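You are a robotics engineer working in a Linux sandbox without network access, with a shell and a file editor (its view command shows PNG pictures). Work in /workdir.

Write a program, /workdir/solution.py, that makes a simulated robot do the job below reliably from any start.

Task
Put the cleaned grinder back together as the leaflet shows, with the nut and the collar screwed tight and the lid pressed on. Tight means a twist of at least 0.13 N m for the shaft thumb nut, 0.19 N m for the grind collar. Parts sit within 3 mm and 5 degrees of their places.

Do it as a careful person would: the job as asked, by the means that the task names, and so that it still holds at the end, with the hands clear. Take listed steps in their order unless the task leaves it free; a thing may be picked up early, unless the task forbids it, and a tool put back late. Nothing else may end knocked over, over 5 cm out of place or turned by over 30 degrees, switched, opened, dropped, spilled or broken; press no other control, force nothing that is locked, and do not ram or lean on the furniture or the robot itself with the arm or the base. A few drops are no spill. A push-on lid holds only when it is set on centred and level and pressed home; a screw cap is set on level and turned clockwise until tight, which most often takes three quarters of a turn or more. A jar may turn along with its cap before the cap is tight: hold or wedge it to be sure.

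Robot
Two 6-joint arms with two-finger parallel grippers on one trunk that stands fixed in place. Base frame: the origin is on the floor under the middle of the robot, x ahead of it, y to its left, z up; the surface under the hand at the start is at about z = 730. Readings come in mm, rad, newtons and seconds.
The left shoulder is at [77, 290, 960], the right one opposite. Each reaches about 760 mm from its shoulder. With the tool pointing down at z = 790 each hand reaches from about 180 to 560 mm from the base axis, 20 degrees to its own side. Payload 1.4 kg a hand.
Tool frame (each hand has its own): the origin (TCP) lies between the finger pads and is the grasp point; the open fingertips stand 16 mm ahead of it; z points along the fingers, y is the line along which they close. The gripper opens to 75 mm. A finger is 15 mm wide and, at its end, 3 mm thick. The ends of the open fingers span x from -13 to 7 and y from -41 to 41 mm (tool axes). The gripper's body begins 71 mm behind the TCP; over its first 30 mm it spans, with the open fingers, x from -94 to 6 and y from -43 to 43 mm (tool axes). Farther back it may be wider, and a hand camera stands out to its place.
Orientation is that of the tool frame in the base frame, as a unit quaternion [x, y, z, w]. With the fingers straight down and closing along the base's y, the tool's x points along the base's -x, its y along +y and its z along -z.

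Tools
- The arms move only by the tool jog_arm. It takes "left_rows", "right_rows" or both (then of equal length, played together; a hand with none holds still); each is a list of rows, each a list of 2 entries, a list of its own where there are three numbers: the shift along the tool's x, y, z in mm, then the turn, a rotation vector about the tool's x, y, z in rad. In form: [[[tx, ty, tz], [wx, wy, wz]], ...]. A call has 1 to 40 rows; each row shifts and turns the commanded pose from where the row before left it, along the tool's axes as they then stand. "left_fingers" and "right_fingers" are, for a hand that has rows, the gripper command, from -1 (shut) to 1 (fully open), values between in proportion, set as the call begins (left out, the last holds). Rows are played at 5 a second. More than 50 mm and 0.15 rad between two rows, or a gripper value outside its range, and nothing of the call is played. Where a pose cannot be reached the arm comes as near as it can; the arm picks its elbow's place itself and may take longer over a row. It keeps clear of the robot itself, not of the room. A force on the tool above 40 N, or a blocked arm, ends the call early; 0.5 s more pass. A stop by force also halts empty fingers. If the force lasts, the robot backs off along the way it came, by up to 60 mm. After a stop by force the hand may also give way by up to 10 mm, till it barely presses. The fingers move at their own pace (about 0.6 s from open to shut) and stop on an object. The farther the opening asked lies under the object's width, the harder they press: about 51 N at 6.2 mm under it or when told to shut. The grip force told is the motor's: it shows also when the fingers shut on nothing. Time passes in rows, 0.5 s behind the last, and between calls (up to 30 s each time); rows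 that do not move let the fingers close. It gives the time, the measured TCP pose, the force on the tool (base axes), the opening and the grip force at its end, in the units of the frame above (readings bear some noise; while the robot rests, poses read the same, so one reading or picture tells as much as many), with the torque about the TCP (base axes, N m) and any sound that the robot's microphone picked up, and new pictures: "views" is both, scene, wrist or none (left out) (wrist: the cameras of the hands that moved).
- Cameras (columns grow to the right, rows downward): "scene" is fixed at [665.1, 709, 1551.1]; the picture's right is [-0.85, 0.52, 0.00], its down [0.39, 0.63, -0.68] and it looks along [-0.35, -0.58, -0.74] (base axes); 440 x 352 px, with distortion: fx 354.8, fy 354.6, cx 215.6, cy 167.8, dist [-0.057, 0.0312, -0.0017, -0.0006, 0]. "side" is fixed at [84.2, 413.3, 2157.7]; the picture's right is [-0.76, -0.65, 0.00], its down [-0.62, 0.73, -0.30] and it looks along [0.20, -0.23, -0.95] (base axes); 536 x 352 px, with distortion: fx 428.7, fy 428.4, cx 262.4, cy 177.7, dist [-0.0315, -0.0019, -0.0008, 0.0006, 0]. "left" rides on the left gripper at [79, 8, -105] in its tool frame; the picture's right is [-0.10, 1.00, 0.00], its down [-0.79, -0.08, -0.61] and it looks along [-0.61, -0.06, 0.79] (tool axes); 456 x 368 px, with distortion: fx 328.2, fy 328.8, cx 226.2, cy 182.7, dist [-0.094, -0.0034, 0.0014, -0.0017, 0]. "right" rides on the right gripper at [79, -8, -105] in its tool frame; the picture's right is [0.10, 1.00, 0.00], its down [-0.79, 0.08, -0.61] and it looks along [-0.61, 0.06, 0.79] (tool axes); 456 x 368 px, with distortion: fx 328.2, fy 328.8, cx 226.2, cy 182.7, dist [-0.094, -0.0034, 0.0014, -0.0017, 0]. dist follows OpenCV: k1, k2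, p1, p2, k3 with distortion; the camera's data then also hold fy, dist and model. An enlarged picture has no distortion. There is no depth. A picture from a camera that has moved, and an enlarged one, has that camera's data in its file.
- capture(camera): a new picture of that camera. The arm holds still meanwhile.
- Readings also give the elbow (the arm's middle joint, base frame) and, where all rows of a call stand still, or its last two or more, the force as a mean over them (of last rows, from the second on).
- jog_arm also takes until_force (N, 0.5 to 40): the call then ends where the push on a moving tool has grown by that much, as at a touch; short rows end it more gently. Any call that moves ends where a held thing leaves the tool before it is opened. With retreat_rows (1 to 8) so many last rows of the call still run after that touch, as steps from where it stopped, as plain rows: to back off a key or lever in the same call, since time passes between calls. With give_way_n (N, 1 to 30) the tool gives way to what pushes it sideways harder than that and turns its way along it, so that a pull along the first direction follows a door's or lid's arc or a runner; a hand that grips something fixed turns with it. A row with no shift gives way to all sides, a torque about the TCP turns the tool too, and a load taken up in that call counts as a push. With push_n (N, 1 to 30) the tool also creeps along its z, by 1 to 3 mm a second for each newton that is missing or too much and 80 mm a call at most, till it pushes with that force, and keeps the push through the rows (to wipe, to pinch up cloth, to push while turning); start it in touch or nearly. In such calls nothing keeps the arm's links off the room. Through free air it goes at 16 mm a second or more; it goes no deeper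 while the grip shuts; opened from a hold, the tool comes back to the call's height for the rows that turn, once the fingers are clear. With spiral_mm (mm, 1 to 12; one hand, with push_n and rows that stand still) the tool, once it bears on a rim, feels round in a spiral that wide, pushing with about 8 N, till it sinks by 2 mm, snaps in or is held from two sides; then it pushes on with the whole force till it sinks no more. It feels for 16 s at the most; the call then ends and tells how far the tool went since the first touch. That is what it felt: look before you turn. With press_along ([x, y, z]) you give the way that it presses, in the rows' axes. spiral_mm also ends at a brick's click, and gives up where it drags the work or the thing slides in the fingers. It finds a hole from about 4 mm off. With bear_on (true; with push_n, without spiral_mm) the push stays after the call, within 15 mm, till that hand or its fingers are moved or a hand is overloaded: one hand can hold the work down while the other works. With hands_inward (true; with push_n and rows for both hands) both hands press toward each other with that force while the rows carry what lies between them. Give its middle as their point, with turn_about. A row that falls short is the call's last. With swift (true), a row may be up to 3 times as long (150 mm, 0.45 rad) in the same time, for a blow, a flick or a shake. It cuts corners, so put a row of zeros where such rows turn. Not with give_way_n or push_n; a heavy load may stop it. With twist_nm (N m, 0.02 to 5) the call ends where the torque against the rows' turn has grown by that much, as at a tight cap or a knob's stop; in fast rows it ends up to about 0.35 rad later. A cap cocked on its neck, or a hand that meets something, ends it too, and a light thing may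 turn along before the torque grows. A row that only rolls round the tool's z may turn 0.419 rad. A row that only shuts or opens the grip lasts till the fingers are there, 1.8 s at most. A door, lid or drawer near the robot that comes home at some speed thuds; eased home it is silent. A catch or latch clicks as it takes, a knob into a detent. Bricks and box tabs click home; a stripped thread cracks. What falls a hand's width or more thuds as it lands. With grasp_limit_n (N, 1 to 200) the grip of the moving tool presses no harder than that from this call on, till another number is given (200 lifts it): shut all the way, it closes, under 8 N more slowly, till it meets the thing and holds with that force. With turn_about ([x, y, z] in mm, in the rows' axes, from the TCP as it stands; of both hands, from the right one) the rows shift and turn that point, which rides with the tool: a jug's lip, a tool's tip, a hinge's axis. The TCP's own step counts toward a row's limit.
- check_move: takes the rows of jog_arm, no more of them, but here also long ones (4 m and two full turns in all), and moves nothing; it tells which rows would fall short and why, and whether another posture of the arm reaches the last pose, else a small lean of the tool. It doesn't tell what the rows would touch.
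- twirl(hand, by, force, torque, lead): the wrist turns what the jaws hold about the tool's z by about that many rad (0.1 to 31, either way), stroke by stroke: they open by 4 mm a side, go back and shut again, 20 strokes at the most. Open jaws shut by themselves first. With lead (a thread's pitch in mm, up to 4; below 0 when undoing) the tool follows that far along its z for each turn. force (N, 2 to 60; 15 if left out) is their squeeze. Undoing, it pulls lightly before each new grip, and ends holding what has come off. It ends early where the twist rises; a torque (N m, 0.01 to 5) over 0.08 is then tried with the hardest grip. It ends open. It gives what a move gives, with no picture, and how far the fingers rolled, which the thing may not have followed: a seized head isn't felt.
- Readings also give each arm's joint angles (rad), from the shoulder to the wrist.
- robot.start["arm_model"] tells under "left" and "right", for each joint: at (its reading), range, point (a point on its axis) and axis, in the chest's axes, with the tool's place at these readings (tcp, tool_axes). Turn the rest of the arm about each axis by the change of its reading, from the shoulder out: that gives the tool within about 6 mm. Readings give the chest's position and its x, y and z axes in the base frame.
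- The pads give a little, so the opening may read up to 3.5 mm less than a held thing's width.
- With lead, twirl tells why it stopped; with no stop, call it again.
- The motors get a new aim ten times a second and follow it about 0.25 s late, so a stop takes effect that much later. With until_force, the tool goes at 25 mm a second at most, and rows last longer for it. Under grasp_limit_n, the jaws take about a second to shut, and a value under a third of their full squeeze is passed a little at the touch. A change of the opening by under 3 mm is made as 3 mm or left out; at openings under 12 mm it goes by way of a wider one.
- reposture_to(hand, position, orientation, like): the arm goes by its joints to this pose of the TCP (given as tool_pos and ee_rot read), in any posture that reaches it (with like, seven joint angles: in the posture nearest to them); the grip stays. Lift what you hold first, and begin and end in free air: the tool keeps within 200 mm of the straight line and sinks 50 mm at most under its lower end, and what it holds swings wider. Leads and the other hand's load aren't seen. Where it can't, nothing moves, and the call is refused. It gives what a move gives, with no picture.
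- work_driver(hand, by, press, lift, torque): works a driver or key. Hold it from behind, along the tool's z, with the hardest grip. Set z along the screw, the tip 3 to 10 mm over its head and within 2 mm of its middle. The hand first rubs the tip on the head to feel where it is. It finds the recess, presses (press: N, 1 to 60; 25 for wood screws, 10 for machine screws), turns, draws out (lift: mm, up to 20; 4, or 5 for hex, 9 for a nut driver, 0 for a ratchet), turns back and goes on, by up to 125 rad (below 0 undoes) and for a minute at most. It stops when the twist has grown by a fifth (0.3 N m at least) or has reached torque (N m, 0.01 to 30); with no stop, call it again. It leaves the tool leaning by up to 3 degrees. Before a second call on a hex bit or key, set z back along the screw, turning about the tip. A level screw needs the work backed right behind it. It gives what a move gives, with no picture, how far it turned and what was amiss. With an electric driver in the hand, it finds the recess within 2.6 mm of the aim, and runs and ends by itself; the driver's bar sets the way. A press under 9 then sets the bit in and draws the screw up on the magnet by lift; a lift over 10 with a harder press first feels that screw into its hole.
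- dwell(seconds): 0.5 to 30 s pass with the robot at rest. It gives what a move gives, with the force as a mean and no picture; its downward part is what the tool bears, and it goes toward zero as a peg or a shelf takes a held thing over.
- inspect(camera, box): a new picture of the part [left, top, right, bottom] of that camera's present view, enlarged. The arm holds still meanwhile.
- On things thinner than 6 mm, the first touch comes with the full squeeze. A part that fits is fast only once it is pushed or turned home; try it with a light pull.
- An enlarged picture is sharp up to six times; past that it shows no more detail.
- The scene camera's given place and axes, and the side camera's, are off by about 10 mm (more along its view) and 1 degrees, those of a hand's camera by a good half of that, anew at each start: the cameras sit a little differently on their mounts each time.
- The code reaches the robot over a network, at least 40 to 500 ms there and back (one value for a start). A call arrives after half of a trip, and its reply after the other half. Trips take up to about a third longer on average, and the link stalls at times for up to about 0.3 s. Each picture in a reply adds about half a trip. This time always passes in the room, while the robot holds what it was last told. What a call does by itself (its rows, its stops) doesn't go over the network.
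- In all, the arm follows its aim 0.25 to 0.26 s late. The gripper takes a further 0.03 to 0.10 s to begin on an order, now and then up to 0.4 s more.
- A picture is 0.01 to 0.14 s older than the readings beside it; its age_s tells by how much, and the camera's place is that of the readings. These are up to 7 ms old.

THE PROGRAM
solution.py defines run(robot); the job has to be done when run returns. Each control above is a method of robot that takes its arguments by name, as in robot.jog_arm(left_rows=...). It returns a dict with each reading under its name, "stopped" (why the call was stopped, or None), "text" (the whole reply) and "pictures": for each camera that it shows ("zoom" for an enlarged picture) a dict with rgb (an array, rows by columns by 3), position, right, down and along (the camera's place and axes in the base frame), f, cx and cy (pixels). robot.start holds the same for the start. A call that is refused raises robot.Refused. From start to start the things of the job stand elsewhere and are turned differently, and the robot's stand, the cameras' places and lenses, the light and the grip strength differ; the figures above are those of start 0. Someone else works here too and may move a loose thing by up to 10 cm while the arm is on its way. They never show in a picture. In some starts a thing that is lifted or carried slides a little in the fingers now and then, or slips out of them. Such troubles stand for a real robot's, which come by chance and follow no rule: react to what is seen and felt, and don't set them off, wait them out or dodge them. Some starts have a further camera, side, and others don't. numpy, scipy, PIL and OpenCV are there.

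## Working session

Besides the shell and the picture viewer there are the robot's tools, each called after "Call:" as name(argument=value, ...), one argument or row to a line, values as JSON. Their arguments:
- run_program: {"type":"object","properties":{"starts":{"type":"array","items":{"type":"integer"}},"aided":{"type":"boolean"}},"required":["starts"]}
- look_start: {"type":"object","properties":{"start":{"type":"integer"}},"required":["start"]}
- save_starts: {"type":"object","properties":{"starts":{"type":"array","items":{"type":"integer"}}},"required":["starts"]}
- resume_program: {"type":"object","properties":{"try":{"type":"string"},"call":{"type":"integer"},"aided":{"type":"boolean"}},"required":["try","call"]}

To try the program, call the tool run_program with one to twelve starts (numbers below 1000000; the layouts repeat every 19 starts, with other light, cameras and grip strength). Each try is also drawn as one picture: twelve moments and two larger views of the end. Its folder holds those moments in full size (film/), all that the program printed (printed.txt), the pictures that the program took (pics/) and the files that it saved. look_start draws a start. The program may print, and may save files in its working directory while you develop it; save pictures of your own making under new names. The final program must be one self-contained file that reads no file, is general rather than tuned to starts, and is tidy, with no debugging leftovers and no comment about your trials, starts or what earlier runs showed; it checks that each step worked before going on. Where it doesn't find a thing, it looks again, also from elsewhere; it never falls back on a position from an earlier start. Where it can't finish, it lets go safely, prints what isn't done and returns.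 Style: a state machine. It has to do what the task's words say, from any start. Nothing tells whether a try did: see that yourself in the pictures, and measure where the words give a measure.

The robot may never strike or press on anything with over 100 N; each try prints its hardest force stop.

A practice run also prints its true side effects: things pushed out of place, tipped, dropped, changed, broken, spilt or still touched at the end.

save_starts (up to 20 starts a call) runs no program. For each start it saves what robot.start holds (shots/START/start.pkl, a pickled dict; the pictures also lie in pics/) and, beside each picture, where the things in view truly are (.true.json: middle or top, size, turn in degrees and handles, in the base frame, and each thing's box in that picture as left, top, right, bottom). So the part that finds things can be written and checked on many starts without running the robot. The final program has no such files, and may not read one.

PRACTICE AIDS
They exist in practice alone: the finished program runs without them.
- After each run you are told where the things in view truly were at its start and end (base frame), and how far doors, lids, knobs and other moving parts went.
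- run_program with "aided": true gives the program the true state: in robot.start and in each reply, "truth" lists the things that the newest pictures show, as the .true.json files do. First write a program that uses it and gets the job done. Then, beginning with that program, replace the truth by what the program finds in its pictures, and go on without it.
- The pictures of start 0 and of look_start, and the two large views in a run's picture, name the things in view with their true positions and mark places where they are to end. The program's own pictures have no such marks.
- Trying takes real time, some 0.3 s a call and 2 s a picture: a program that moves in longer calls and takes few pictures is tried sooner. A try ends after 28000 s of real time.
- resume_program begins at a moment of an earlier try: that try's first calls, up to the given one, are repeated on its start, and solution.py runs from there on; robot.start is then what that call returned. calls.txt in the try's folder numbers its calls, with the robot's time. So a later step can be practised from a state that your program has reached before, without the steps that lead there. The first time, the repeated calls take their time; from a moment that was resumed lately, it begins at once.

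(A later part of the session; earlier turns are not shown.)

```bash
cd /workdir; ls; wc -l src/*.py dev/*.py; cat src/a_geom.py src/b_shape.py src/c_models.py
```

```text
__pycache__
bak
dev
pics
runs
shots
solution.py
src
start0
tmp
truth_all.txt
   172 src/a_geom.py
   188 src/b_shape.py
   168 src/c_models.py
   216 src/d_vision.py
   127 src/e_belief.py
   272 src/f_arm.py
    86 src/g_room.py
   180 src/h_bench.py
   306 src/i_skills.py
   159 src/j_fasten.py
    46 dev/base0.py
    10 dev/crop.py
   109 dev/dbg.py
    57 dev/e_asm.py
    37 dev/e_body.py
    18 dev/e_common.py
    15 dev/e_creep.py
    21 dev/e_fric.py
    36 dev/e_glide.py
    25 dev/e_nut.py
    40 dev/e_self.py
    14 dev/e_sink.py
    19 dev/e_survey.py
     7 dev/ed.py
    19 dev/kin0.py
     4 dev/load.py
    41 dev/m_body.py
    19 dev/m_body2.py
    18 dev/m_body3.py
     9 dev/m_body4.py
    15 dev/m_cal.py
    34 dev/m_cal2.py
    18 dev/m_cal3.py
    41 dev/m_cal4.py
    19 dev/m_chute.py
    44 dev/m_fing.py
    15 dev/m_fing2.py
    42 dev/m_fing3.py
    12 dev/m_fing4.py
    12 dev/m_k.py
    37 dev/m_one.py
    46 dev/m_parts.py
    23 dev/m_self.py
    39 dev/m_self2.py
    49 dev/m_tri.py
   104 dev/meas.py
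    17 dev/mont.py
    14 dev/o_cover.py
    17 dev/o_feas.py
    16 dev/off.py
    25 dev/plotlay.py
    10 dev/sheet.py
    10 dev/showlog.py
    16 dev/t.py
     9 dev/truth.py
     4 dev/wrap0.py
    44 dev/x0.py
  3170 total
"""Put the cleaned coffee grinder back together as its leaflet shows.

Lengths are in mm and angles in rad.  Poses are 4 x 4 matrices in the base frame.
"""
import functools
import itertools
import math
from dataclasses import dataclass

import cv2
import numpy as np
from scipy import linalg, ndimage
from scipy.spatial import ConvexHull
from scipy.spatial.distance import cdist
from scipy.spatial.transform import Rotation

UP = np.array([0.0, 0.0, 1.0])
DEG = math.pi / 180
RANDOM = np.random.default_rng(1)


# ---------------------------------------------------------------- geometry

def rotation(vector):
    return cv2.Rodrigues(np.array(vector, float))[0]


def rotvec(matrix):
    return Rotation.from_matrix(matrix[:3, :3]).as_rotvec()


def pose(turn=None, place=(0, 0, 0)):
    result = np.eye(4)
    if turn is not None:
        result[:3, :3] = turn
    result[:3, 3] = place
    return result


def shift(x=0.0, y=0.0, z=0.0):
    return pose(None, (x, y, z))


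def spin(x=0.0, y=0.0, z=0.0):
    return pose(rotation((x, y, z)))


def twist(six):
    """The pose of a shift (first three numbers) and a rotation vector (last three)."""
    return pose(rotation(six[3:6]), six[:3])


def inverse(frame):
    return pose(frame[:3, :3].T, -frame[:3, :3].T @ frame[:3, 3])


def apply(frame, points):
    return np.asarray(points, float) @ frame[:3, :3].T + frame[:3, 3]


def norm(vector):
    return float(np.linalg.norm(vector))


def unit(vector):
    vector = np.asarray(vector, float)
    return vector / np.maximum(np.linalg.norm(vector, axis=-1, keepdims=True), 1e-12)


def wrap(angle, period=2 * math.pi):
    return (angle + period / 2) % period - period / 2


def angle_between(a, b):
    return math.atan2(norm(np.cross(a, b)), float(np.dot(a, b)))


def swing(a, b):
    """The least rotation that takes direction a to direction b."""
    axis = np.cross(a, b)
    if norm(axis) < 1e-9:
        axis = np.cross(a, np.roll(a, 1) + (0.1, 0.2, 0.3))
    return rotation(unit(axis) * angle_between(a, b))


def heading(vector):
    return math.atan2(vector[1], vector[0])


def between(a, b, share):
    return pose(a[:3, :3] @ rotation(share * rotvec(a[:3, :3].T @ b[:3, :3])),
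                a[:3, 3] + share * (b[:3, 3] - a[:3, 3]))


def gap_between(a, b):
    """Distance and angle from one pose to another."""
    return norm(a[:3, 3] - b[:3, 3]), norm(rotvec(a[:3, :3].T @ b[:3, :3]))


def hand_down(place, yaw=0.0, pitch=0.0):
    """Tool pose with the fingers down, the camera looking toward yaw, the tips leaning that way by pitch."""
    return shift(*place) @ spin(z=yaw) @ spin(y=math.pi - pitch)


# ---------------------------------------------------------------- arm kinematics

class Chain:
    """Forward and inverse kinematics of one arm, from the model that the robot tells."""

    JOINTS = [0, 1, 3, 4, 5, 6]
    REST = np.array([0, 0, math.pi / 2, 0, math.pi / 2, 0])

    def __init__(self, model, chest):
        points = np.array(model["point"], float)[self.JOINTS] + chest
        axes = unit(np.array(model["axis"], float)[self.JOINTS])
        tool = pose(np.array(model["tool_axes"]).T, np.array(model["tcp"]) + chest)
        self.points, self.axes, self.tool = points, axes, tool
        points, axes, tool = self.links(2 * self.REST - np.array(model["at"])[self.JOINTS])
        self.points, self.axes = points, np.round(axes)
        self.points[:, 1] = points[0, 1]
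        self.tool = pose(np.round(tool[:3, :3]), (tool[0, 3], points[0, 1], tool[2, 3]))
        self.limits = np.array(model["range"])[self.JOINTS]
        self.base = self.points[0]
        wrist = np.array([points[4, 0], self.base[1], points[5, 2]])
        self.wrist = apply(inverse(self.tool), wrist)
        self.upper = norm(self.points[2] - self.points[1])
        fore = self.points[3] - self.points[2]
        self.fore, self.crook = norm(fore), math.atan2(fore[2], fore[0])
        self.stub = wrist[0] - self.points[3, 0]

    def links(self, q):
        """Points and axes of the joints, and the tool's pose."""
        frame = np.eye(4)
        points, axes = np.zeros((6, 3)), np.zeros((6, 3))
        for i in range(6):
            points[i], axes[i] = apply(frame, self.points[i]), frame[:3, :3] @ self.axes[i]
            turn = rotation(self.axes[i] * (q[i] - self.REST[i]))
            frame = frame @ pose(turn, self.points[i] - turn @ self.points[i])
        return points, axes, frame @ self.tool

    def forward(self, q):
        return self.links(q)[2]

    def solve(self, tool):
        """Joint angles, elbow up, for a tool pose; None out of reach.  Limits are not checked."""
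        wrist = apply(tool, self.wrist)
        azimuth = heading(wrist - self.base)
        out = np.array([math.cos(azimuth), math.sin(azimuth), 0])
        side = np.array([-out[1], out[0], 0])
        along = tool[:3, 2]
        dip = math.atan2(-along[2], along @ out)
        reach = (wrist - self.base) @ out - (self.points[1, 0] - self.base[0]) - self.stub * math.cos(dip)
        rise = wrist[2] - self.points[1, 2] + self.stub * math.sin(dip)
        cosine = (reach ** 2 + rise ** 2 - self.upper ** 2 - self.fore ** 2) / (2 * self.upper * self.fore)
        if abs(cosine) > 1:
            return None
        bend = math.acos(cosine)
        shoulder = math.atan2(reach, rise) - math.atan2(self.fore * math.sin(bend),
                                                        self.upper + self.fore * math.cos(bend))
        elbow = bend + self.crook
        knuckle = out * math.sin(dip) + UP * math.cos(dip)
        roll = math.atan2(-tool[:3, 0] @ np.cross(along, knuckle), -tool[:3, 0] @ knuckle)
        return np.array([azimuth * self.axes[0, 2], shoulder, elbow, dip - shoulder - elbow + math.pi / 2,
                         math.pi / 2 + math.asin(np.clip(along @ side, -1, 1)) * self.axes[4, 2],
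                         roll * self.axes[5, 0]])

    def slack(self, q):
        """How far the joints stay from their limits and the elbow from being straight."""
        if q is None:
            return -1.0
        return float(min((q - self.limits[:, 0]).min(), (self.limits[:, 1] - q).min(),
                         (q[2] - self.crook - 0.2) / 2))


# ---------------------------------------------------------------- solid models

def polygon_distance(outline, points):
    """Signed distance of plane points from a polygon, below zero inside."""
    a, b = outline, np.roll(outline, -1, axis=0)
    nearest = np.full(points.shape[:-1], np.inf)
    inside = np.zeros(points.shape[:-1], bool)
    for p, q in zip(a, b):
        along, rel = q - p, points - p
        share = np.clip(rel @ along / max(along @ along, 1e-12), 0, 1)
        nearest = np.minimum(nearest, np.linalg.norm(rel - share[..., None] * along, axis=-1))
        if along[1]:
            inside ^= ((p[1] > points[..., 1]) != (q[1] > points[..., 1])) & \
                      (rel[..., 0] < rel[..., 1] * along[0] / along[1])
    return np.where(inside, -nearest, nearest)


def beyond(points, low, high):
    """How far points lie outside a box along one of its axes."""
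    apart = np.abs(points - (low + high) / 2) - (high - low) / 2
    return np.maximum(np.maximum(apart[:, 0], apart[:, 1]), apart[:, 2])


class Section:
    """A polygon's signed distance, as a table."""

    CELL, BORDER = 0.25, 6.0

    def __init__(self, outline):
        self.outline = np.array(outline, float)
        self.low = self.outline.min(axis=0) - self.BORDER
        self.high = self.outline.max(axis=0) + self.BORDER
        self.table = None

    def distance(self, a, b):
        if self.table is None:
            axes = [np.arange(lo, hi + self.CELL, self.CELL) for lo, hi in zip(self.low, self.high)]
            self.table = polygon_distance(self.outline, np.stack(np.meshgrid(*axes, indexing="ij"), -1))
        near_a, near_b = np.clip(a, self.low[0], self.high[0]), np.clip(b, self.low[1], self.high[1])
        rows = ((near_a - self.low[0]) / self.CELL + 0.5).astype(int)
        columns = ((near_b - self.low[1]) / self.CELL + 0.5).astype(int)
        return self.table[rows, columns] + np.hypot(a - near_a, b - near_b)


class Shape:
    """A rigid thing: solids for hiding and colliding, and edges that show in pictures.

    It looks the same after a turn by `period` about its z; 0 stands for any turn.
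    """

    def __init__(self, spacing=1.5, period=0.0):
        self.spacing, self.period = spacing, period
        self.solids, self.flanks = [], []
        self.points, self.tangents = np.zeros((0, 3)), np.zeros((0, 3))
        self.low, self.high = np.full(3, np.inf), np.full(3, -np.inf)

    def solid(self, distance, low, high):
        self.solids.append((distance, np.array(low, float), np.array(high, float)))
        self.low, self.high = np.minimum(self.low, low), np.maximum(self.high, high)

    def edge(self, points, tangents):
        self.points = np.vstack([self.points, points])
        self.tangents = np.vstack([self.tangents, unit(tangents)])

    def count(self, length):
        return max(2, round(length / self.spacing))

    def line(self, start, end):
        start, end = np.array(start, float), np.array(end, float)
        n = self.count(norm(end - start))
        self.edge(start + (np.arange(n)[:, None] + 0.5) / n * (end - start), np.tile(end - start, (n, 1)))

    def circle(self, radius, z, centre=(0, 0), arc=(0, 2 * math.pi)):
        n = self.count(max(radius, 4) * (arc[1] - arc[0]))
        angles = arc[0] + (np.arange(n) + 0.5) / n * (arc[1] - arc[0])
        c, s = np.cos(angles), np.sin(angles)
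        self.edge(np.c_[centre[0] + radius * c, centre[1] + radius * s, np.full(n, z)], np.c_[-s, c, 0 * c])

    def fluted(self, radius, depth, lobes, z, phase=0.0):
        n = self.count(2 * math.pi * radius)
        angles = np.arange(n) / n * 2 * math.pi
        radii = radius + depth * np.cos(lobes * angles + phase)
        points = np.c_[radii * np.cos(angles), radii * np.sin(angles), np.full(n, z)]
        self.edge(points, np.roll(points, -1, axis=0) - np.roll(points, 1, axis=0))

    def lathe(self, profile, rims=(), sides=(), centre=(0, 0), arc=(0, 2 * math.pi)):
        """A turned solid.  Rims are the profile's corners that show, sides the stretches that give an outline."""
        section = Section([(r if r else -20, z) for r, z in profile])
        middle, half = (arc[0] + arc[1]) / 2, (arc[1] - arc[0]) / 2

        def distance(p):
            x, y = p[..., 0] - centre[0], p[..., 1] - centre[1]
            radius = np.hypot(x, y)
            result = section.distance(radius, p[..., 2])
            if half < 3.14:
                aside = np.abs(wrap(np.arctan2(y, x) - middle)) - half
                aside = radius * np.sin(np.clip(aside, -1.5, 1.5))
                result = np.where((result > 0) & (aside > 0), np.hypot(result, aside), np.maximum(result, aside))
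            return result

        extent = [(centre[0] + r * math.cos(angle), centre[1] + r * math.sin(angle), z)
                  for r, z in profile for angle in np.linspace(*arc, 49)]
        self.solid(distance, np.min(extent, axis=0), np.max(extent, axis=0))
        for i in rims:
            self.circle(*profile[i], centre, arc)
        for i in sides:
            self.flanks.append((np.array(centre, float), profile[i], profile[i + 1], middle, half))

    def prism(self, outline, foot, top, frame=np.eye(4), levels=(), corners=()):
        """An outline drawn up along z; it shows at the given levels and upright at the given corners."""
        section, back = Section(outline), inverse(frame)

        def distance(p):
            p = apply(back, p)
            flat = section.distance(p[..., 0], p[..., 1])
            rise = np.maximum(foot - p[..., 2], p[..., 2] - top)
            return np.where((flat > 0) & (rise > 0), np.hypot(flat, rise), np.maximum(flat, rise))

        ends = apply(frame, [(x, y, z) for x, y in outline for z in (foot, top)])
        self.solid(distance, ends.min(axis=0), ends.max(axis=0))
        for z in levels:
            for a, b in zip(outline, list(outline[1:]) + [outline[0]]):
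                self.line(*apply(frame, [(*a, z), (*b, z)]))
        for i in corners:
            self.line(*apply(frame, [(*outline[i], foot), (*outline[i], top)]))

    def box(self, xs, ys, zs, frame=np.eye(4), shown=True):
        outline = [(xs[0], ys[0]), (xs[1], ys[0]), (xs[1], ys[1]), (xs[0], ys[1])]
        self.prism(outline, *zs, frame, zs if shown else (), range(4) if shown else ())

    def hull(self, corners):
        """The convex solid with these corners."""
        planes = np.unique(ConvexHull(corners).equations.round(6), axis=0)
        self.solid(lambda p: (p @ planes[:, :3].T + planes[:, 3]).max(axis=-1),
                   np.min(corners, axis=0), np.max(corners, axis=0))

    def path(self, corners):
        for start, end in zip(corners, corners[1:]):
            self.line(start, end)

    def distance(self, points, within=6.0):
        """Signed distance of points from the thing, cut off at `within`: one number, or one for each point."""
        result = np.zeros(len(points)) + within
        near = np.nonzero(beyond(points, self.low, self.high) < result)[0]
        points = points[near]
        for distance, low, high in self.solids if len(near) else ():
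            close = beyond(points, low, high) < np.maximum(result[near], 0)
            if close.any():
                result[near[close]] = np.minimum(result[near[close]], distance(points[close]))
        return result

    def edges_from(self, eye):
        """Points and tangents of the edges and of the outline seen from a place."""
        points, tangents = [self.points], [self.tangents]
        for centre, (r0, z0), (r1, z1), middle, half in self.flanks:
            away = eye[:2] - centre
            cosine = (r0 + (r1 - r0) / (z1 - z0) * (eye[2] - z0)) / max(norm(away), 1e-6)
            n = self.count(math.hypot(r1 - r0, z1 - z0))
            for sign in (-1, 1) if abs(cosine) < 0.95 else ():
                angle = heading(away) + sign * math.acos(cosine)
                if abs(wrap(angle - middle)) <= half:
                    out = np.array([math.cos(angle), math.sin(angle)])
                    start, end = np.append(centre + r0 * out, z0), np.append(centre + r1 * out, z1)
                    points.append(start + (np.arange(n)[:, None] + 0.5) / n * (end - start))
                    tangents.append(np.tile(unit(end - start), (n, 1)))
        return np.vstack(points), np.vstack(tangents)

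    def hides(self, points, eye, margin=-0.3):
        """Which points the thing hides from a place; all in its own frame."""
        rays = eye - points
        lengths = np.linalg.norm(rays, axis=1)
        rays = rays / lengths[:, None]
        with np.errstate(divide="ignore", invalid="ignore"):
            a, b = (self.low - max(margin, 0) - points) / rays, (self.high + max(margin, 0) - points) / rays
        enter = np.maximum(np.nanmax(np.minimum(a, b), axis=1), 0.3)
        leave = np.minimum(np.nanmin(np.maximum(a, b), axis=1), lengths)
        hidden = np.zeros(len(points), bool)
        live = np.nonzero(enter < leave)[0]
        travelled = enter[live]
        while len(live):
            room = self.distance(points[live] + travelled[:, None] * rays[live], 8.0) - margin
            hidden[live[room < 0]] = True
            travelled = travelled + np.maximum(room, 0.7)
            going = (room >= 0) & (travelled < leave[live])
            live, travelled = live[going], travelled[going]
        return hidden


# ---------------------------------------------------------------- the hand, the grinder and its parts

TABLE, BOARD = 730.0, 740.0
TURN = 2 * math.pi

# Sections of a finger: z, front x, back x, and from half the opening out: pad, front edge, back edge.
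FINGER = np.array([(16.0, 6.95, -3.3, -0.57, 2.8, 2.8), (-10.55, 7.0, -27.85, 0.89, 7.65, 6.6),
                   (-34.0, 7.2, -49.5, 2.18, 17.15, 14.1), (-52.4, 7.45, -70.0, 3.2, 24.6, 21.0),
                   (-70.2, 7.9, -85.0, 4.2, 24.0, 21.0)])
HAND_BALLS = np.array([(x, y, z, 8) for x in np.linspace(-87, -1, 8) for y in np.linspace(-36, 36, 7) for z in (-78, -94)] +
                      [(-44, 0, -115, 35), (-44, 0, -150, 35), (-85, 0, -118, 28),
                       (82, 0, -110, 28), (50, 0, -132, 16), (15, 0, -148, 16)], float)
# The hand as the robot's own check for collisions sees it.
COARSE_HAND = np.array([(x, side * y, z, r) for side in (1, -1) for x, y, z, r in (
    (-9, 39, 9, 19), (5, 56, -40, 12), (-20, 63, -70, 14), (-74, 52, -58, 19), (-35, 55, -31, 13),
    (-35, 5, -140, 37), (32, 5, -140, 17), (71, 13, -107, 17), (90, 16, -112, 13))], float)
PAD = np.array([0.5, 0.0, 13.0])


@functools.lru_cache(64)
def hand_shape(gap):
    """The gripper, with the edges that its own camera sees."""
    shape = Shape()
    for side in (1, -1):
        levels = [[(x, side * (gap / 2 + y), z) for x, y in ((front, pad), (front, thick), (back, thin), (back, pad))]
                  for z, front, back, pad, thick, thin in FINGER]
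        for lower, upper in zip(levels, levels[1:]):
            shape.hull(lower + upper)
        shape.path([level[1] for level in levels])
        shape.path([level[3] for level in levels[:3]])
        shape.edge(np.linspace(levels[0][0], levels[0][1], 8)[1:-1], [(0, 1, 0)] * 6)
    shape.box((-96, 11), (-62, 62), (-101, -66), shown=False)
    shape.lathe([(0, -200), (30, -200), (30, -101), (0, -101)], centre=(-44, 0))
    return shape


@functools.lru_cache(64)
def hand_balls(gap):
    """The gripper as balls (x, y, z, radius) for testing room; they grow with the distance from the tips."""
    balls = []
    for k, z in enumerate(np.r_[17, 14, 11, 8:-68:-3.5]):
        front, _, pad, thick, thin = (np.interp(-z, -FINGER[:, 0], FINGER[:, column]) for column in range(1, 6))
        back = z - 25.5
        inner = int((front - back) / (3.5 + 0.15 * (17 - z))) if k < 5 or k % 2 else 0
        for share in np.linspace(0, 1, 2 + inner):
            for y in (pad, thick + share * (thin - thick)):
                balls += [(front + share * (back - front), side * (gap / 2 + y), z, 0.03 * (17 - z)) for side in (1, -1)]
    return np.vstack([balls, HAND_BALLS])


def turned(profile, sides=(), rims=None, period=0.0):
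    shape = Shape(1.0, period)
    shape.lathe(profile, [i for i, (r, _) in enumerate(profile) if r] if rims is None else rims, sides)
    return shape


def rounded(x, half_x, half_y, radius):
    """Outline of a rectangle with round corners whose middle is at (x, 0)."""
    return [(x + sx * (half_x - radius) + radius * math.cos(angle), sy * (half_y - radius) + radius * math.sin(angle))
            for k, (sx, sy) in enumerate(((1, 1), (-1, 1), (-1, -1), (1, -1)))
            for angle in np.linspace(k, k + 1, 5) * TURN / 4]


SLOTS = [TURN / 6, TURN / 2, -TURN / 6]


def body_shape():
    """Origin under the shaft, x toward the cup."""
    shape = Shape(1.5, TURN)
    floor, top, inner, outer = 129.8, 150.0, 29.7, 39.7
    shape.lathe([(0, floor), (4, floor), (4, 172.6), (3, 174.3), (0, 174.3)], (1, 2, 3), (1,))
    wall = [(inner, floor), (inner, top), (outer, top), (outer, floor)]
    for slot in SLOTS:
        arc = (slot + 17 * DEG, slot + 103 * DEG)
        shape.lathe(wall, (0, 1, 2), (2,), arc=arc)
        for angle in arc:
            shape.path(apply(spin(z=angle), [(r, 0, z) for r, z in wall + wall[:1]]))
        shape.lathe([(0, floor), (2.23, floor), (2.23, 138.2), (1.26, 139.2), (0, 139.2)], (1, 3), (1,),
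                    centre=(35 * math.cos(slot), 35 * math.sin(slot)))
    shape.lathe([(0, 23.6), (42.4, 23.6), (42.4, 126.1), (41.3, 127.5), (41.3, floor), (0, floor)], (1, 2, 3, 4), (1,))
    shape.box((39, 54.5), (-12, 12), (98.1, 115.9))
    shape.path([(x, y, 115.9) for x, y in ((45.5, -8.8), (51.9, -8.8), (51.9, 8.8), (45.5, 8.8), (45.5, -8.8))])
    shape.lathe([(27.9, 23.6), (27.9, 25.6), (32.1, 25.6), (32.1, 23.6)], range(4), centre=(89.9, 0))
    shape.prism(rounded(38.7, 90, 55, 21.3), 9, 23.6, levels=(9, 23.6))
    shape.box((-40, 117), (-44, 44), (0, 9), shown=False)
    return shape


def chute_shape():
    """Origin in the spout's mouth, x away from the tower."""
    shape = turned([(8, 0), (11, 0), (11, 37.7), (9.2, 39.9), (0, 39.9), (0, 25), (8, 25)], (1,), (0, 1, 2), TURN)
    shape.circle(9.2, 39.9, arc=(-2.3, 2.3))
    shape.prism([(-6.3, -10.6), (-39.6, -10.6), (-39.6, 10.6), (-6.3, 10.6)], 26, 39.7, corners=range(4))
    for z in (26, 39.7):
        shape.path([(-6.3, -10.6, z), (-39.6, -10.6, z), (-39.6, 10.6, z), (-6.3, 10.6, z)])
    shape.box((-38.5, -33.5), (-8, 8), (13, 26))
    return shape


def sweeper_shape():
    shape = turned([(4.65, 0), (19.8, 0), (19.8, 2.45), (8.85, 2.45), (8.85, 12), (4.65, 12)], (3,), period=TURN / 3)
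    for k in range(3):
        shape.box((8.85, 19.55), (-0.92, 0.92), (2.45, 5.2), spin(z=k * TURN / 3))
    return shape


def cone_shape():
    shape = turned([(4.55, 0), (14.3, 0), (9.7, 17.2), (4.55, 17.2)], (), (0, 3), TURN / 9)
    shape.fluted(14.9, 0.63, 9, 0.3, 3.13)
    shape.fluted(10.1, 0.43, 9, 17.2)
    return shape


def carrier_shape():
    shape = turned([(21.3, 0), (29, 0), (29, 24), (26.1, 24), (25, 22.7), (25, 6.9), (21.3, 6.9)], (1,),
                   period=TURN / 3)
    for k in range(3):
        shape.box((28.5, 39.3), (-5.4, 5.4), (9.2, 12.8), spin(z=k * TURN / 3))
    return shape


def guard_shape():
    shape = turned([(17.55, 0.5), (21.5, 0.9), (21.5, 9.8), (17.55, 10)], (1,))
    shape.lathe([(0, 8.4), (10.8, 8.4), (10.8, 10), (6.3, 10), (6.3, 28.4), (4.9, 30), (0, 30)], range(1, 6), (3,))
    return shape


def board_shape():
    """Origin in the middle of its top, y along its length."""
    shape = Shape(6.0)
    shape.prism(rounded(0, 160, 420, 12), TABLE - BOARD, 0, levels=(0,))
    return shape


def trunk_shape():
    """The robot's stand, in the base frame."""
    shape = Shape()
    shape.box((-200, 156), (-425, 425), (700, 850), shown=False)
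    shape.box((-200, 30), (-60, 60), (700, 1600), shown=False)
    for y in (-300, 300):
        shape.lathe([(0, 850), (51, 850), (51, 1015), (0, 1015)], centre=(60, y))
    return shape


SHAPES = {
    "trunk": trunk_shape(),
    "board": board_shape(),
    "body": body_shape(),
    "cup": turned([(0, 0), (26.5, 0), (26.5, 58), (24.3, 58), (24.3, 3.4), (0, 3.4)], (1,)),
    "chute": chute_shape(),
    "sweeper": sweeper_shape(),
    "cone": cone_shape(),
    "spacer": turned([(4.55, 0.2), (8.3, 0.2), (8.3, 3.8), (4.55, 3.8)], (1,)),
    "nut": turned([(4.25, 0), (9, 0), (8.85, 11.85), (4.25, 11.85)], (1,)),
    "spring": turned([(3.05, 0), (4.5, 0), (4.5, 14), (3.05, 14)], (1,)),
    "carrier": carrier_shape(),
    "ring": turned([(17, 0), (23.5, 0), (23.5, 22), (20.3, 22)], (1,), (1, 2, 3)),
    "collar": turned([(40.5, 0), (44, 0), (44, 23.2), (44, 25.3), (43.05, 26.4), (28.3, 26.4), (28.3, 45), (23.5, 45),
                      (22.6, 43.9), (22.6, 26.2), (18.9, 26.2), (18.9, 23.1), (40.5, 23.1)], (1, 5),
                     (0, 1, 2, 3, 4, 5, 6, 7, 8, 10, 11)),
    "guard": guard_shape(),
    "hopper": turned([(18.7, 0), (22, 0), (22, 7), (28.5, 7), (28.5, 36), (25.8, 36), (25.8, 22), (18.7, 11.7)],
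                     (3,), (0, 1, 3, 4, 5, 7)),
    "bellows": turned([(22.5, 0), (25, 0), (25, 6), (27.8, 6), (28, 38), (22.5, 38)], (3,), (0, 1, 3, 4, 5)),
    "lid": turned([(0, 0), (22, 0), (22, 7), (28.5, 7), (28.5, 16), (26.5, 18), (0, 18)], (3,), (1, 3, 4, 5)),
}
```

```bash
cd /workdir; cat src/d_vision.py src/e_belief.py
```

```text
# ---------------------------------------------------------------- pictures and model fitting

def sample(image, uv):
    """Bilinear samples of an image at points whose last axis is (column, row)."""
    flat = np.ascontiguousarray(uv, np.float32).reshape(-1, 2)
    padded = np.vstack([flat, np.zeros((-len(flat) % 256 + 256, 2), np.float32)]).reshape(-1, 256, 2)
    values = cv2.remap(image, padded, None, cv2.INTER_LINEAR, borderMode=cv2.BORDER_REPLICATE)
    return values.reshape(-1, *image.shape[2:])[:len(flat)].reshape(*uv.shape[:-1], *image.shape[2:])


def camera_frame(picture):
    axes = np.array([picture["right"], picture["down"], picture["along"]]).T
    return pose(Rotation.from_matrix(axes).as_matrix(), picture["position"])


class View:
    """An undistorted picture with its camera's pose: x to the right, y down, z along the view."""

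    BINS = 8

    def __init__(self, picture, frame=None):
        self.rgb, self.f = picture["rgb"], picture["f"]
        self.middle = np.array([picture["cx"], picture["cy"]])
        if picture.get("dist") is not None:
            lens, plain = (np.array([(self.f, 0, self.middle[0]), (0, fy, self.middle[1]), (0, 0, 1)])
                           for fy in (picture.get("fy", self.f), self.f))
            self.rgb = cv2.undistort(self.rgb, lens, np.array(picture["dist"], float), None, plain)
        self.told = camera_frame(picture)
        self.frame = self.told if frame is None else frame
        self.size = np.array(self.rgb.shape[1::-1])
        self.tone = cv2.GaussianBlur(np.log(self.rgb.astype(np.float32) + 30) * 100, (0, 0), 0.7)
        self.covers = []
        self.responses = {}

    @property
    def eye(self):
        return self.frame[:3, 3]

    def project(self, points):
        local = apply(inverse(self.frame), points)
        return self.middle + self.f * local[..., :2] / np.maximum(local[..., 2:], 1e-3)

    def ray(self, uv):
        flat = (np.asarray(uv, float) - self.middle) / self.f
        return unit(np.concatenate([flat, np.ones_like(flat[..., :1])], -1) @ self.frame[:3, :3].T)

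    def ground(self, uv, z):
        ray = self.ray(uv)
        return self.eye + ray * ((z - self.eye[2]) / ray[..., 2:])

    def holds(self, uv, border=2):
        return ((uv >= border) & (uv <= self.size - 1 - border)).all(axis=-1)

    def scale(self, point):
        """Pixels to the millimetre at a point."""
        return self.f / max((point - self.eye) @ self.frame[:3, 2], 1.0)

    def covered(self, points, covers=()):
        """Which points lie behind the things given as (shape, pose, margin)."""
        hidden = np.zeros(len(points), bool)
        for shape, frame, margin in [*self.covers, *covers]:
            back = inverse(frame)
            hidden[~hidden] = shape.hides(apply(back, points[~hidden]), apply(back, self.eye), margin)
        return hidden

    def normals(self, points, tangents):
        uv = self.project(points)
        along = self.project(points + 0.05 * tangents) - uv
        return uv, unit(along)[:, ::-1] * (1, -1), np.linalg.norm(along, axis=1) / 0.05

    def edges(self, shape, frame, covers=(), border=2):
        """The shape's edges that show, in its own frame."""
        eye = apply(inverse(frame), self.eye)
        points, tangents = shape.edges_from(eye)
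        placed = apply(frame, points)
        uv, _, stretch = self.normals(placed, tangents @ frame[:3, :3].T)
        keep = self.holds(uv, border) & (stretch > 0.3 * self.scale(frame[:3, 3]))
        keep[keep] = ~shape.hides(points[keep], eye)
        keep[keep] = ~self.covered(placed[keep], covers)
        return points[keep], tangents[keep]

    def response(self, shrink):
        """For each direction, how much edge there is at or next to each pixel of the shrunk picture."""
        if shrink not in self.responses:
            tone = cv2.GaussianBlur(self.tone, (0, 0), 0.3 + 0.25 * shrink)
            dx, dy = (cv2.Sobel(tone, cv2.CV_32F, *order, scale=1 / 8) for order in ((1, 0), (0, 1)))
            xx, yy, xy = (dx * dx).mean(axis=2), (dy * dy).mean(axis=2), (dx * dy).mean(axis=2)
            strength = np.sqrt(xx + yy)
            angle = 0.5 * np.arctan2(2 * xy, xx - yy)
            grid = np.stack(np.meshgrid(*map(np.arange, self.size)), -1)
            across = np.stack([np.cos(angle), np.sin(angle)], -1)
            crest = (strength >= sample(strength, grid + across)) & (strength >= sample(strength, grid - across))
            strength = crest * strength ** 2 / (strength ** 2 + 2.5 ** 2)
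            maps = []
            for k in range(self.BINS):
                layer = strength * np.maximum(np.cos(2 * angle - 2 * math.pi * k / self.BINS), 0) ** 3
                layer = cv2.dilate(layer.astype(np.float32), np.ones((shrink | 1, shrink | 1)))[::shrink, ::shrink]
                layer = np.maximum(layer, 0.7 * cv2.dilate(layer, np.ones((3, 3))))
                maps.append(layer - 0.6 * cv2.blur(layer, (13, 13)))
            self.responses[shrink] = np.array(maps)
        return self.responses[shrink]

    def slide(self, points, tangents, reach, shrink=2):
        """Score of edges for each shift in the picture of up to `reach` pixels, and the shifts."""
        maps = self.response(shrink)
        r = max(1, round(reach / shrink))
        uv, normal, _ = self.normals(points, tangents)
        bins = np.round(np.arctan2(normal[:, 1], normal[:, 0]) / math.pi * self.BINS).astype(int) % self.BINS
        total = np.zeros((2 * r + 1, 2 * r + 1), np.float32)
        for (u, v), k in zip(np.round(uv / shrink).astype(int).tolist(), bins.tolist()):
            left, top = max(u - r, 0), max(v - r, 0)
            patch = maps[k, top:max(v + r + 1, 0), left:max(u + r + 1, 0)]
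            total[top - v + r:top - v + r + patch.shape[0], left - u + r:left - u + r + patch.shape[1]] += patch
        return total / max(len(uv), 12), np.arange(-r, r + 1) * shrink

    def crests(self, uv, normal, reach):
        """Offsets along the normals at which the colour changes most, and how clear each is."""
        steps = np.arange(-reach - 1.5, reach + 2)
        tangent = normal[:, ::-1] * (1, -1)
        grid = (uv[:, None, None] + steps[:, None, None] * normal[:, None, None]
                + np.array([-1.5, 0, 1.5])[:, None] * tangent[:, None, None])
        profile = sample(self.tone, grid).mean(axis=2)
        slope = np.sqrt((np.diff(profile, axis=1) ** 2).mean(axis=2))
        before, here, after = slope[:, :-2], slope[:, 1:-1], slope[:, 2:]
        crest = (here > before) & (here >= after)
        offsets = steps[1:-2] + 0.5 + 0.5 * (before - after) / np.minimum(before - 2 * here + after, -1e-6) * crest
        return offsets, crest * here ** 2 / (here ** 2 + 3.0 ** 2)


def match(view, points, tangents, width):
    """For each edge point: its normal in the picture, the offset to the likeliest crest, and its weight."""
    uv, normal, _ = view.normals(points, tangents)
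    offsets, clear = view.crests(uv, normal, math.ceil(2.5 * width))
    weights = clear * np.exp(-0.5 * (offsets / width) ** 2)
    best = weights.argmax(axis=1)
    rows = np.arange(len(uv))
    return normal, offsets[rows, best], weights[rows, best] * view.holds(uv)


class Fit:
    """A shape's pose as fitted to a picture; `info` is what the picture alone tells about it."""

    def __init__(self, frame, score, count, info):
        self.frame, self.score, self.count, self.info = frame, score, count, info


def refine(view, shape, frame, spread, prior=None, covers=(), widths=(4, 2.5, 1.6, 1.1)):
    """Fit a shape's pose to the edges in a picture.

    The pose is drawn toward `prior`, with the given spreads of its six freedoms (or their information matrix).
    """
    prior = frame if prior is None else prior
    spread = np.asarray(spread, float)
    stiffness = np.diag(spread ** -2.0) if spread.ndim == 1 else spread
    info = np.zeros((6, 6))
    for stage, width in enumerate(widths):
        if stage in (0, len(widths) - 2):
            points, tangents = view.edges(shape, frame, covers)
            if len(points) < 8:
                return Fit(frame, 0.0, len(points), info)
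        for _ in range(3):
            placed = apply(frame, points)
            normal, offset, weight = match(view, placed, tangents @ frame[:3, :3].T, width)
            local = apply(inverse(view.frame), placed)
            pull = np.c_[normal, -(normal * local[:, :2]).sum(axis=1) / local[:, 2]] * (view.f / local[:, 2:])
            pull = pull @ view.frame[:3, :3].T @ frame[:3, :3]
            jacobian = np.c_[pull, np.cross(points, pull)]
            weight = weight * min(1, 60 / len(points)) / max(0.6 * width, 0.8) ** 2
            info = jacobian.T @ (jacobian * weight[:, None])
            off = inverse(prior) @ frame
            step = np.linalg.solve(info + stiffness,
                                   jacobian.T @ (weight * offset) - stiffness @ np.r_[off[:3, 3], rotvec(off)])
            frame = frame @ twist(step)
    score = match(view, apply(frame, points), tangents @ frame[:3, :3].T, widths[-1])[2].mean()
    return Fit(frame, float(score), len(points), info)


def search(view, shape, guesses, reach, covers=(), keep=3, level=False):
    """The likeliest poses among guesses that may each be off by `reach` mm across the view.

    With `level` they are moved in their own height, else at their distance from the camera.
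    """
    found = []
    for frame in guesses:
        points, tangents = view.edges(shape, frame, covers, border=-1000)
        if len(points) < 8:
            continue
        every = max(1, len(points) // 160)
        points, tangents = apply(frame, points[::every]), tangents[::every] @ frame[:3, :3].T
        middle = points.mean(axis=0)
        scale = view.scale(middle)
        total, shifts = view.slide(points, tangents, reach * scale, int(np.clip(round(0.7 * scale), 1, 3)))
        rows, columns = np.nonzero(total == cv2.dilate(total, np.ones((7, 7))))
        for i in np.argsort(-total[rows, columns])[:keep]:
            uv = view.project(middle) + (shifts[columns[i]], shifts[rows[i]])
            ray = view.ray(uv)
            if level:
                place = view.ground(uv, middle[2])
            else:
                place = view.eye + ray * view.f / scale / (ray @ view.frame[:3, 2])
            found.append((float(total[rows[i], columns[i]]), shift(*(place - middle)) @ frame))
    return [frame for _, frame in sorted(found, key=lambda item: -item[0])[:keep]]


def variants(shape, cov, centre):
    """Small turns about a point that cover the doubt about a shape's rotation."""
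    step = np.clip(4 / norm((shape.high - shape.low)[:2]), 0.06, 0.14)
    span = min(2.2 * math.sqrt(cov[5, 5]), shape.period / 2)
    turns = [np.outer(np.arange(-(span // step), span // step + 1) * step, UP)]
    values, axes = np.linalg.eigh(cov[3:5, 3:5])
    for value, axis in zip(values, axes.T):
        count = 2.2 * math.sqrt(max(value, 0)) // 0.18
        turns.append(np.outer(np.arange(-count, count + 1) * 0.18, np.r_[axis, 0]))
    return [shift(*centre) @ spin(*(a + b)) @ spin(*yaw) @ shift(*-centre) for yaw, a, b in itertools.product(*turns)]


# ---------------------------------------------------------------- what is known, and how well

def adjoint(frame):
    """Takes a small shift and turn in a frame's own axes to those of the frame that it is given in."""
    turn, place = frame[:3, :3], frame[:3, 3]
    result = np.zeros((6, 6))
    result[:3, :3] = result[3:, 3:] = turn
    result[:3, 3:] = np.cross(place, turn.T).T
    return result


def untwist(frame):
    return np.r_[frame[:3, 3], rotvec(frame)]


def variance(spread, pivot=None):
    """Covariance from spreads; those of a pose may be given for turns about a pivot."""
    cov = np.diag(np.square(np.asarray(spread, float)))
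    return cov if pivot is None else adjoint(shift(*pivot)) @ cov @ adjoint(shift(*pivot)).T


class Belief:
    """One Kalman filter over the errors of both arms and cameras and the poses of all things."""

    def __init__(self):
        self.mean, self.cov = np.zeros(0), np.zeros((0, 0))

    def add(self, mean, spread):
        span = slice(len(self.mean), len(self.mean) + len(mean))
        self.mean, self.cov = np.r_[self.mean, mean], linalg.block_diag(self.cov, variance(spread))
        return span

    def rewrite(self, span, jacobian, noise):
        """The errors in a span become this mix of the present ones, with some fresh noise."""
        cross = jacobian @ self.cov
        own = cross @ jacobian.T + noise
        self.cov[span], self.cov[:, span] = cross, cross.T
        self.cov[span, span] = own

    def fade(self, span, kept, spread):
        """A drifting error keeps only a share of itself."""
        self.mean[span] *= kept
        self.rewrite(span, kept * np.eye(len(self.mean))[span], (1 - kept ** 2) * variance(spread))

    def constrain(self, jacobian, miss, spread):
        """Learn that a mix of the errors should grow by `miss`."""
        cross = jacobian @ self.cov
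        gain = np.linalg.solve(cross @ jacobian.T + variance(spread), cross).T
        self.mean = self.mean + gain @ miss
        self.cov = self.cov - gain @ cross

    def doubt(self, thing, origin, ray=np.zeros(3)):
        """Covariance of one pose as seen from another."""
        jacobian = thing.jacobian_from(origin, ray)
        return jacobian @ self.cov @ jacobian.T

    def observe(self, thing, camera, ray, seen, info, noise):
        """Take in a pose, seen along a ray, that was fitted under this filter's own prediction plus `noise`."""
        start = self.mean.copy()
        for _ in range(3):
            jacobian = thing.jacobian_from(camera, ray)
            cross = jacobian @ self.cov
            total = cross @ jacobian.T + noise
            miss = untwist(inverse(thing.apparent(ray)) @ camera.frame @ seen) + jacobian @ (self.mean - start)
            self.mean = start + cross.T @ np.linalg.solve(total, miss)
        cov = self.cov - cross.T @ np.linalg.solve(np.eye(6) + info @ total, info) @ cross
        self.cov = (cov + cov.T) / 2


class Thing:
    """Something with an uncertain pose, in the room or fixed to a holder.

    Its model may be a little too large or too small, so that it seems farther or nearer than it is.
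    """

    def __init__(self, belief, kind, local, spread, holder=None):
        self.belief, self.kind, self.anchor, self.holder = belief, kind, local, holder
        self.span = belief.add(np.zeros(6), spread)
        self.size = belief.add([0], [0.002 + 0.3 / norm(self.shape.high - self.shape.low) if kind in SHAPES else 0.001])

    @property
    def shape(self):
        return SHAPES[self.kind]

    @property
    def local(self):
        return self.anchor @ twist(self.belief.mean[self.span])

    @property
    def frame(self):
        return self.holder.frame @ self.local if self.holder else self.local

    @property
    def middle(self):
        return apply(self.frame, (self.shape.low + self.shape.high) / 2)

    def apparent(self, ray):
        """The pose that it seems to have to a camera whose ray to it, in its own axes, is this one."""
        return self.frame @ shift(*(ray * self.belief.mean[self.size]))

    def jacobian(self):
        """How the pose, in its own axes, depends on the filter's errors."""
        result = np.eye(len(self.belief.mean))[self.span]
        return result + adjoint(inverse(self.local)) @ self.holder.jacobian() if self.holder else result

    def jacobian_from(self, origin, ray=np.zeros(3)):
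        result = self.jacobian()
        result[:3, self.size] = ray[:, None]
        return result - adjoint(inverse(self.frame) @ origin.frame) @ origin.jacobian() if origin else result

    def put(self, frame, spread, holder=None):
        """Forget the old pose for this one."""
        self.holder, self.anchor = holder, inverse(holder.frame) @ frame if holder else frame
        self.belief.mean[self.span] = 0
        self.belief.rewrite(self.span, np.zeros((6, len(self.belief.mean))), variance(spread))

    def hand_over(self, holder, spread, pivot=None):
        """From now on it is fixed to another holder; it may have shifted by `spread` meanwhile."""
        frame, jacobian = self.frame, self.jacobian_from(holder)
        self.holder, self.anchor = holder, inverse(holder.frame) @ frame if holder else frame
        self.belief.mean[self.span] = 0
        self.belief.rewrite(self.span, jacobian, variance(spread, pivot))

    def loosen(self, spread, pivot=None):
        self.hand_over(self.holder, spread, pivot)
```

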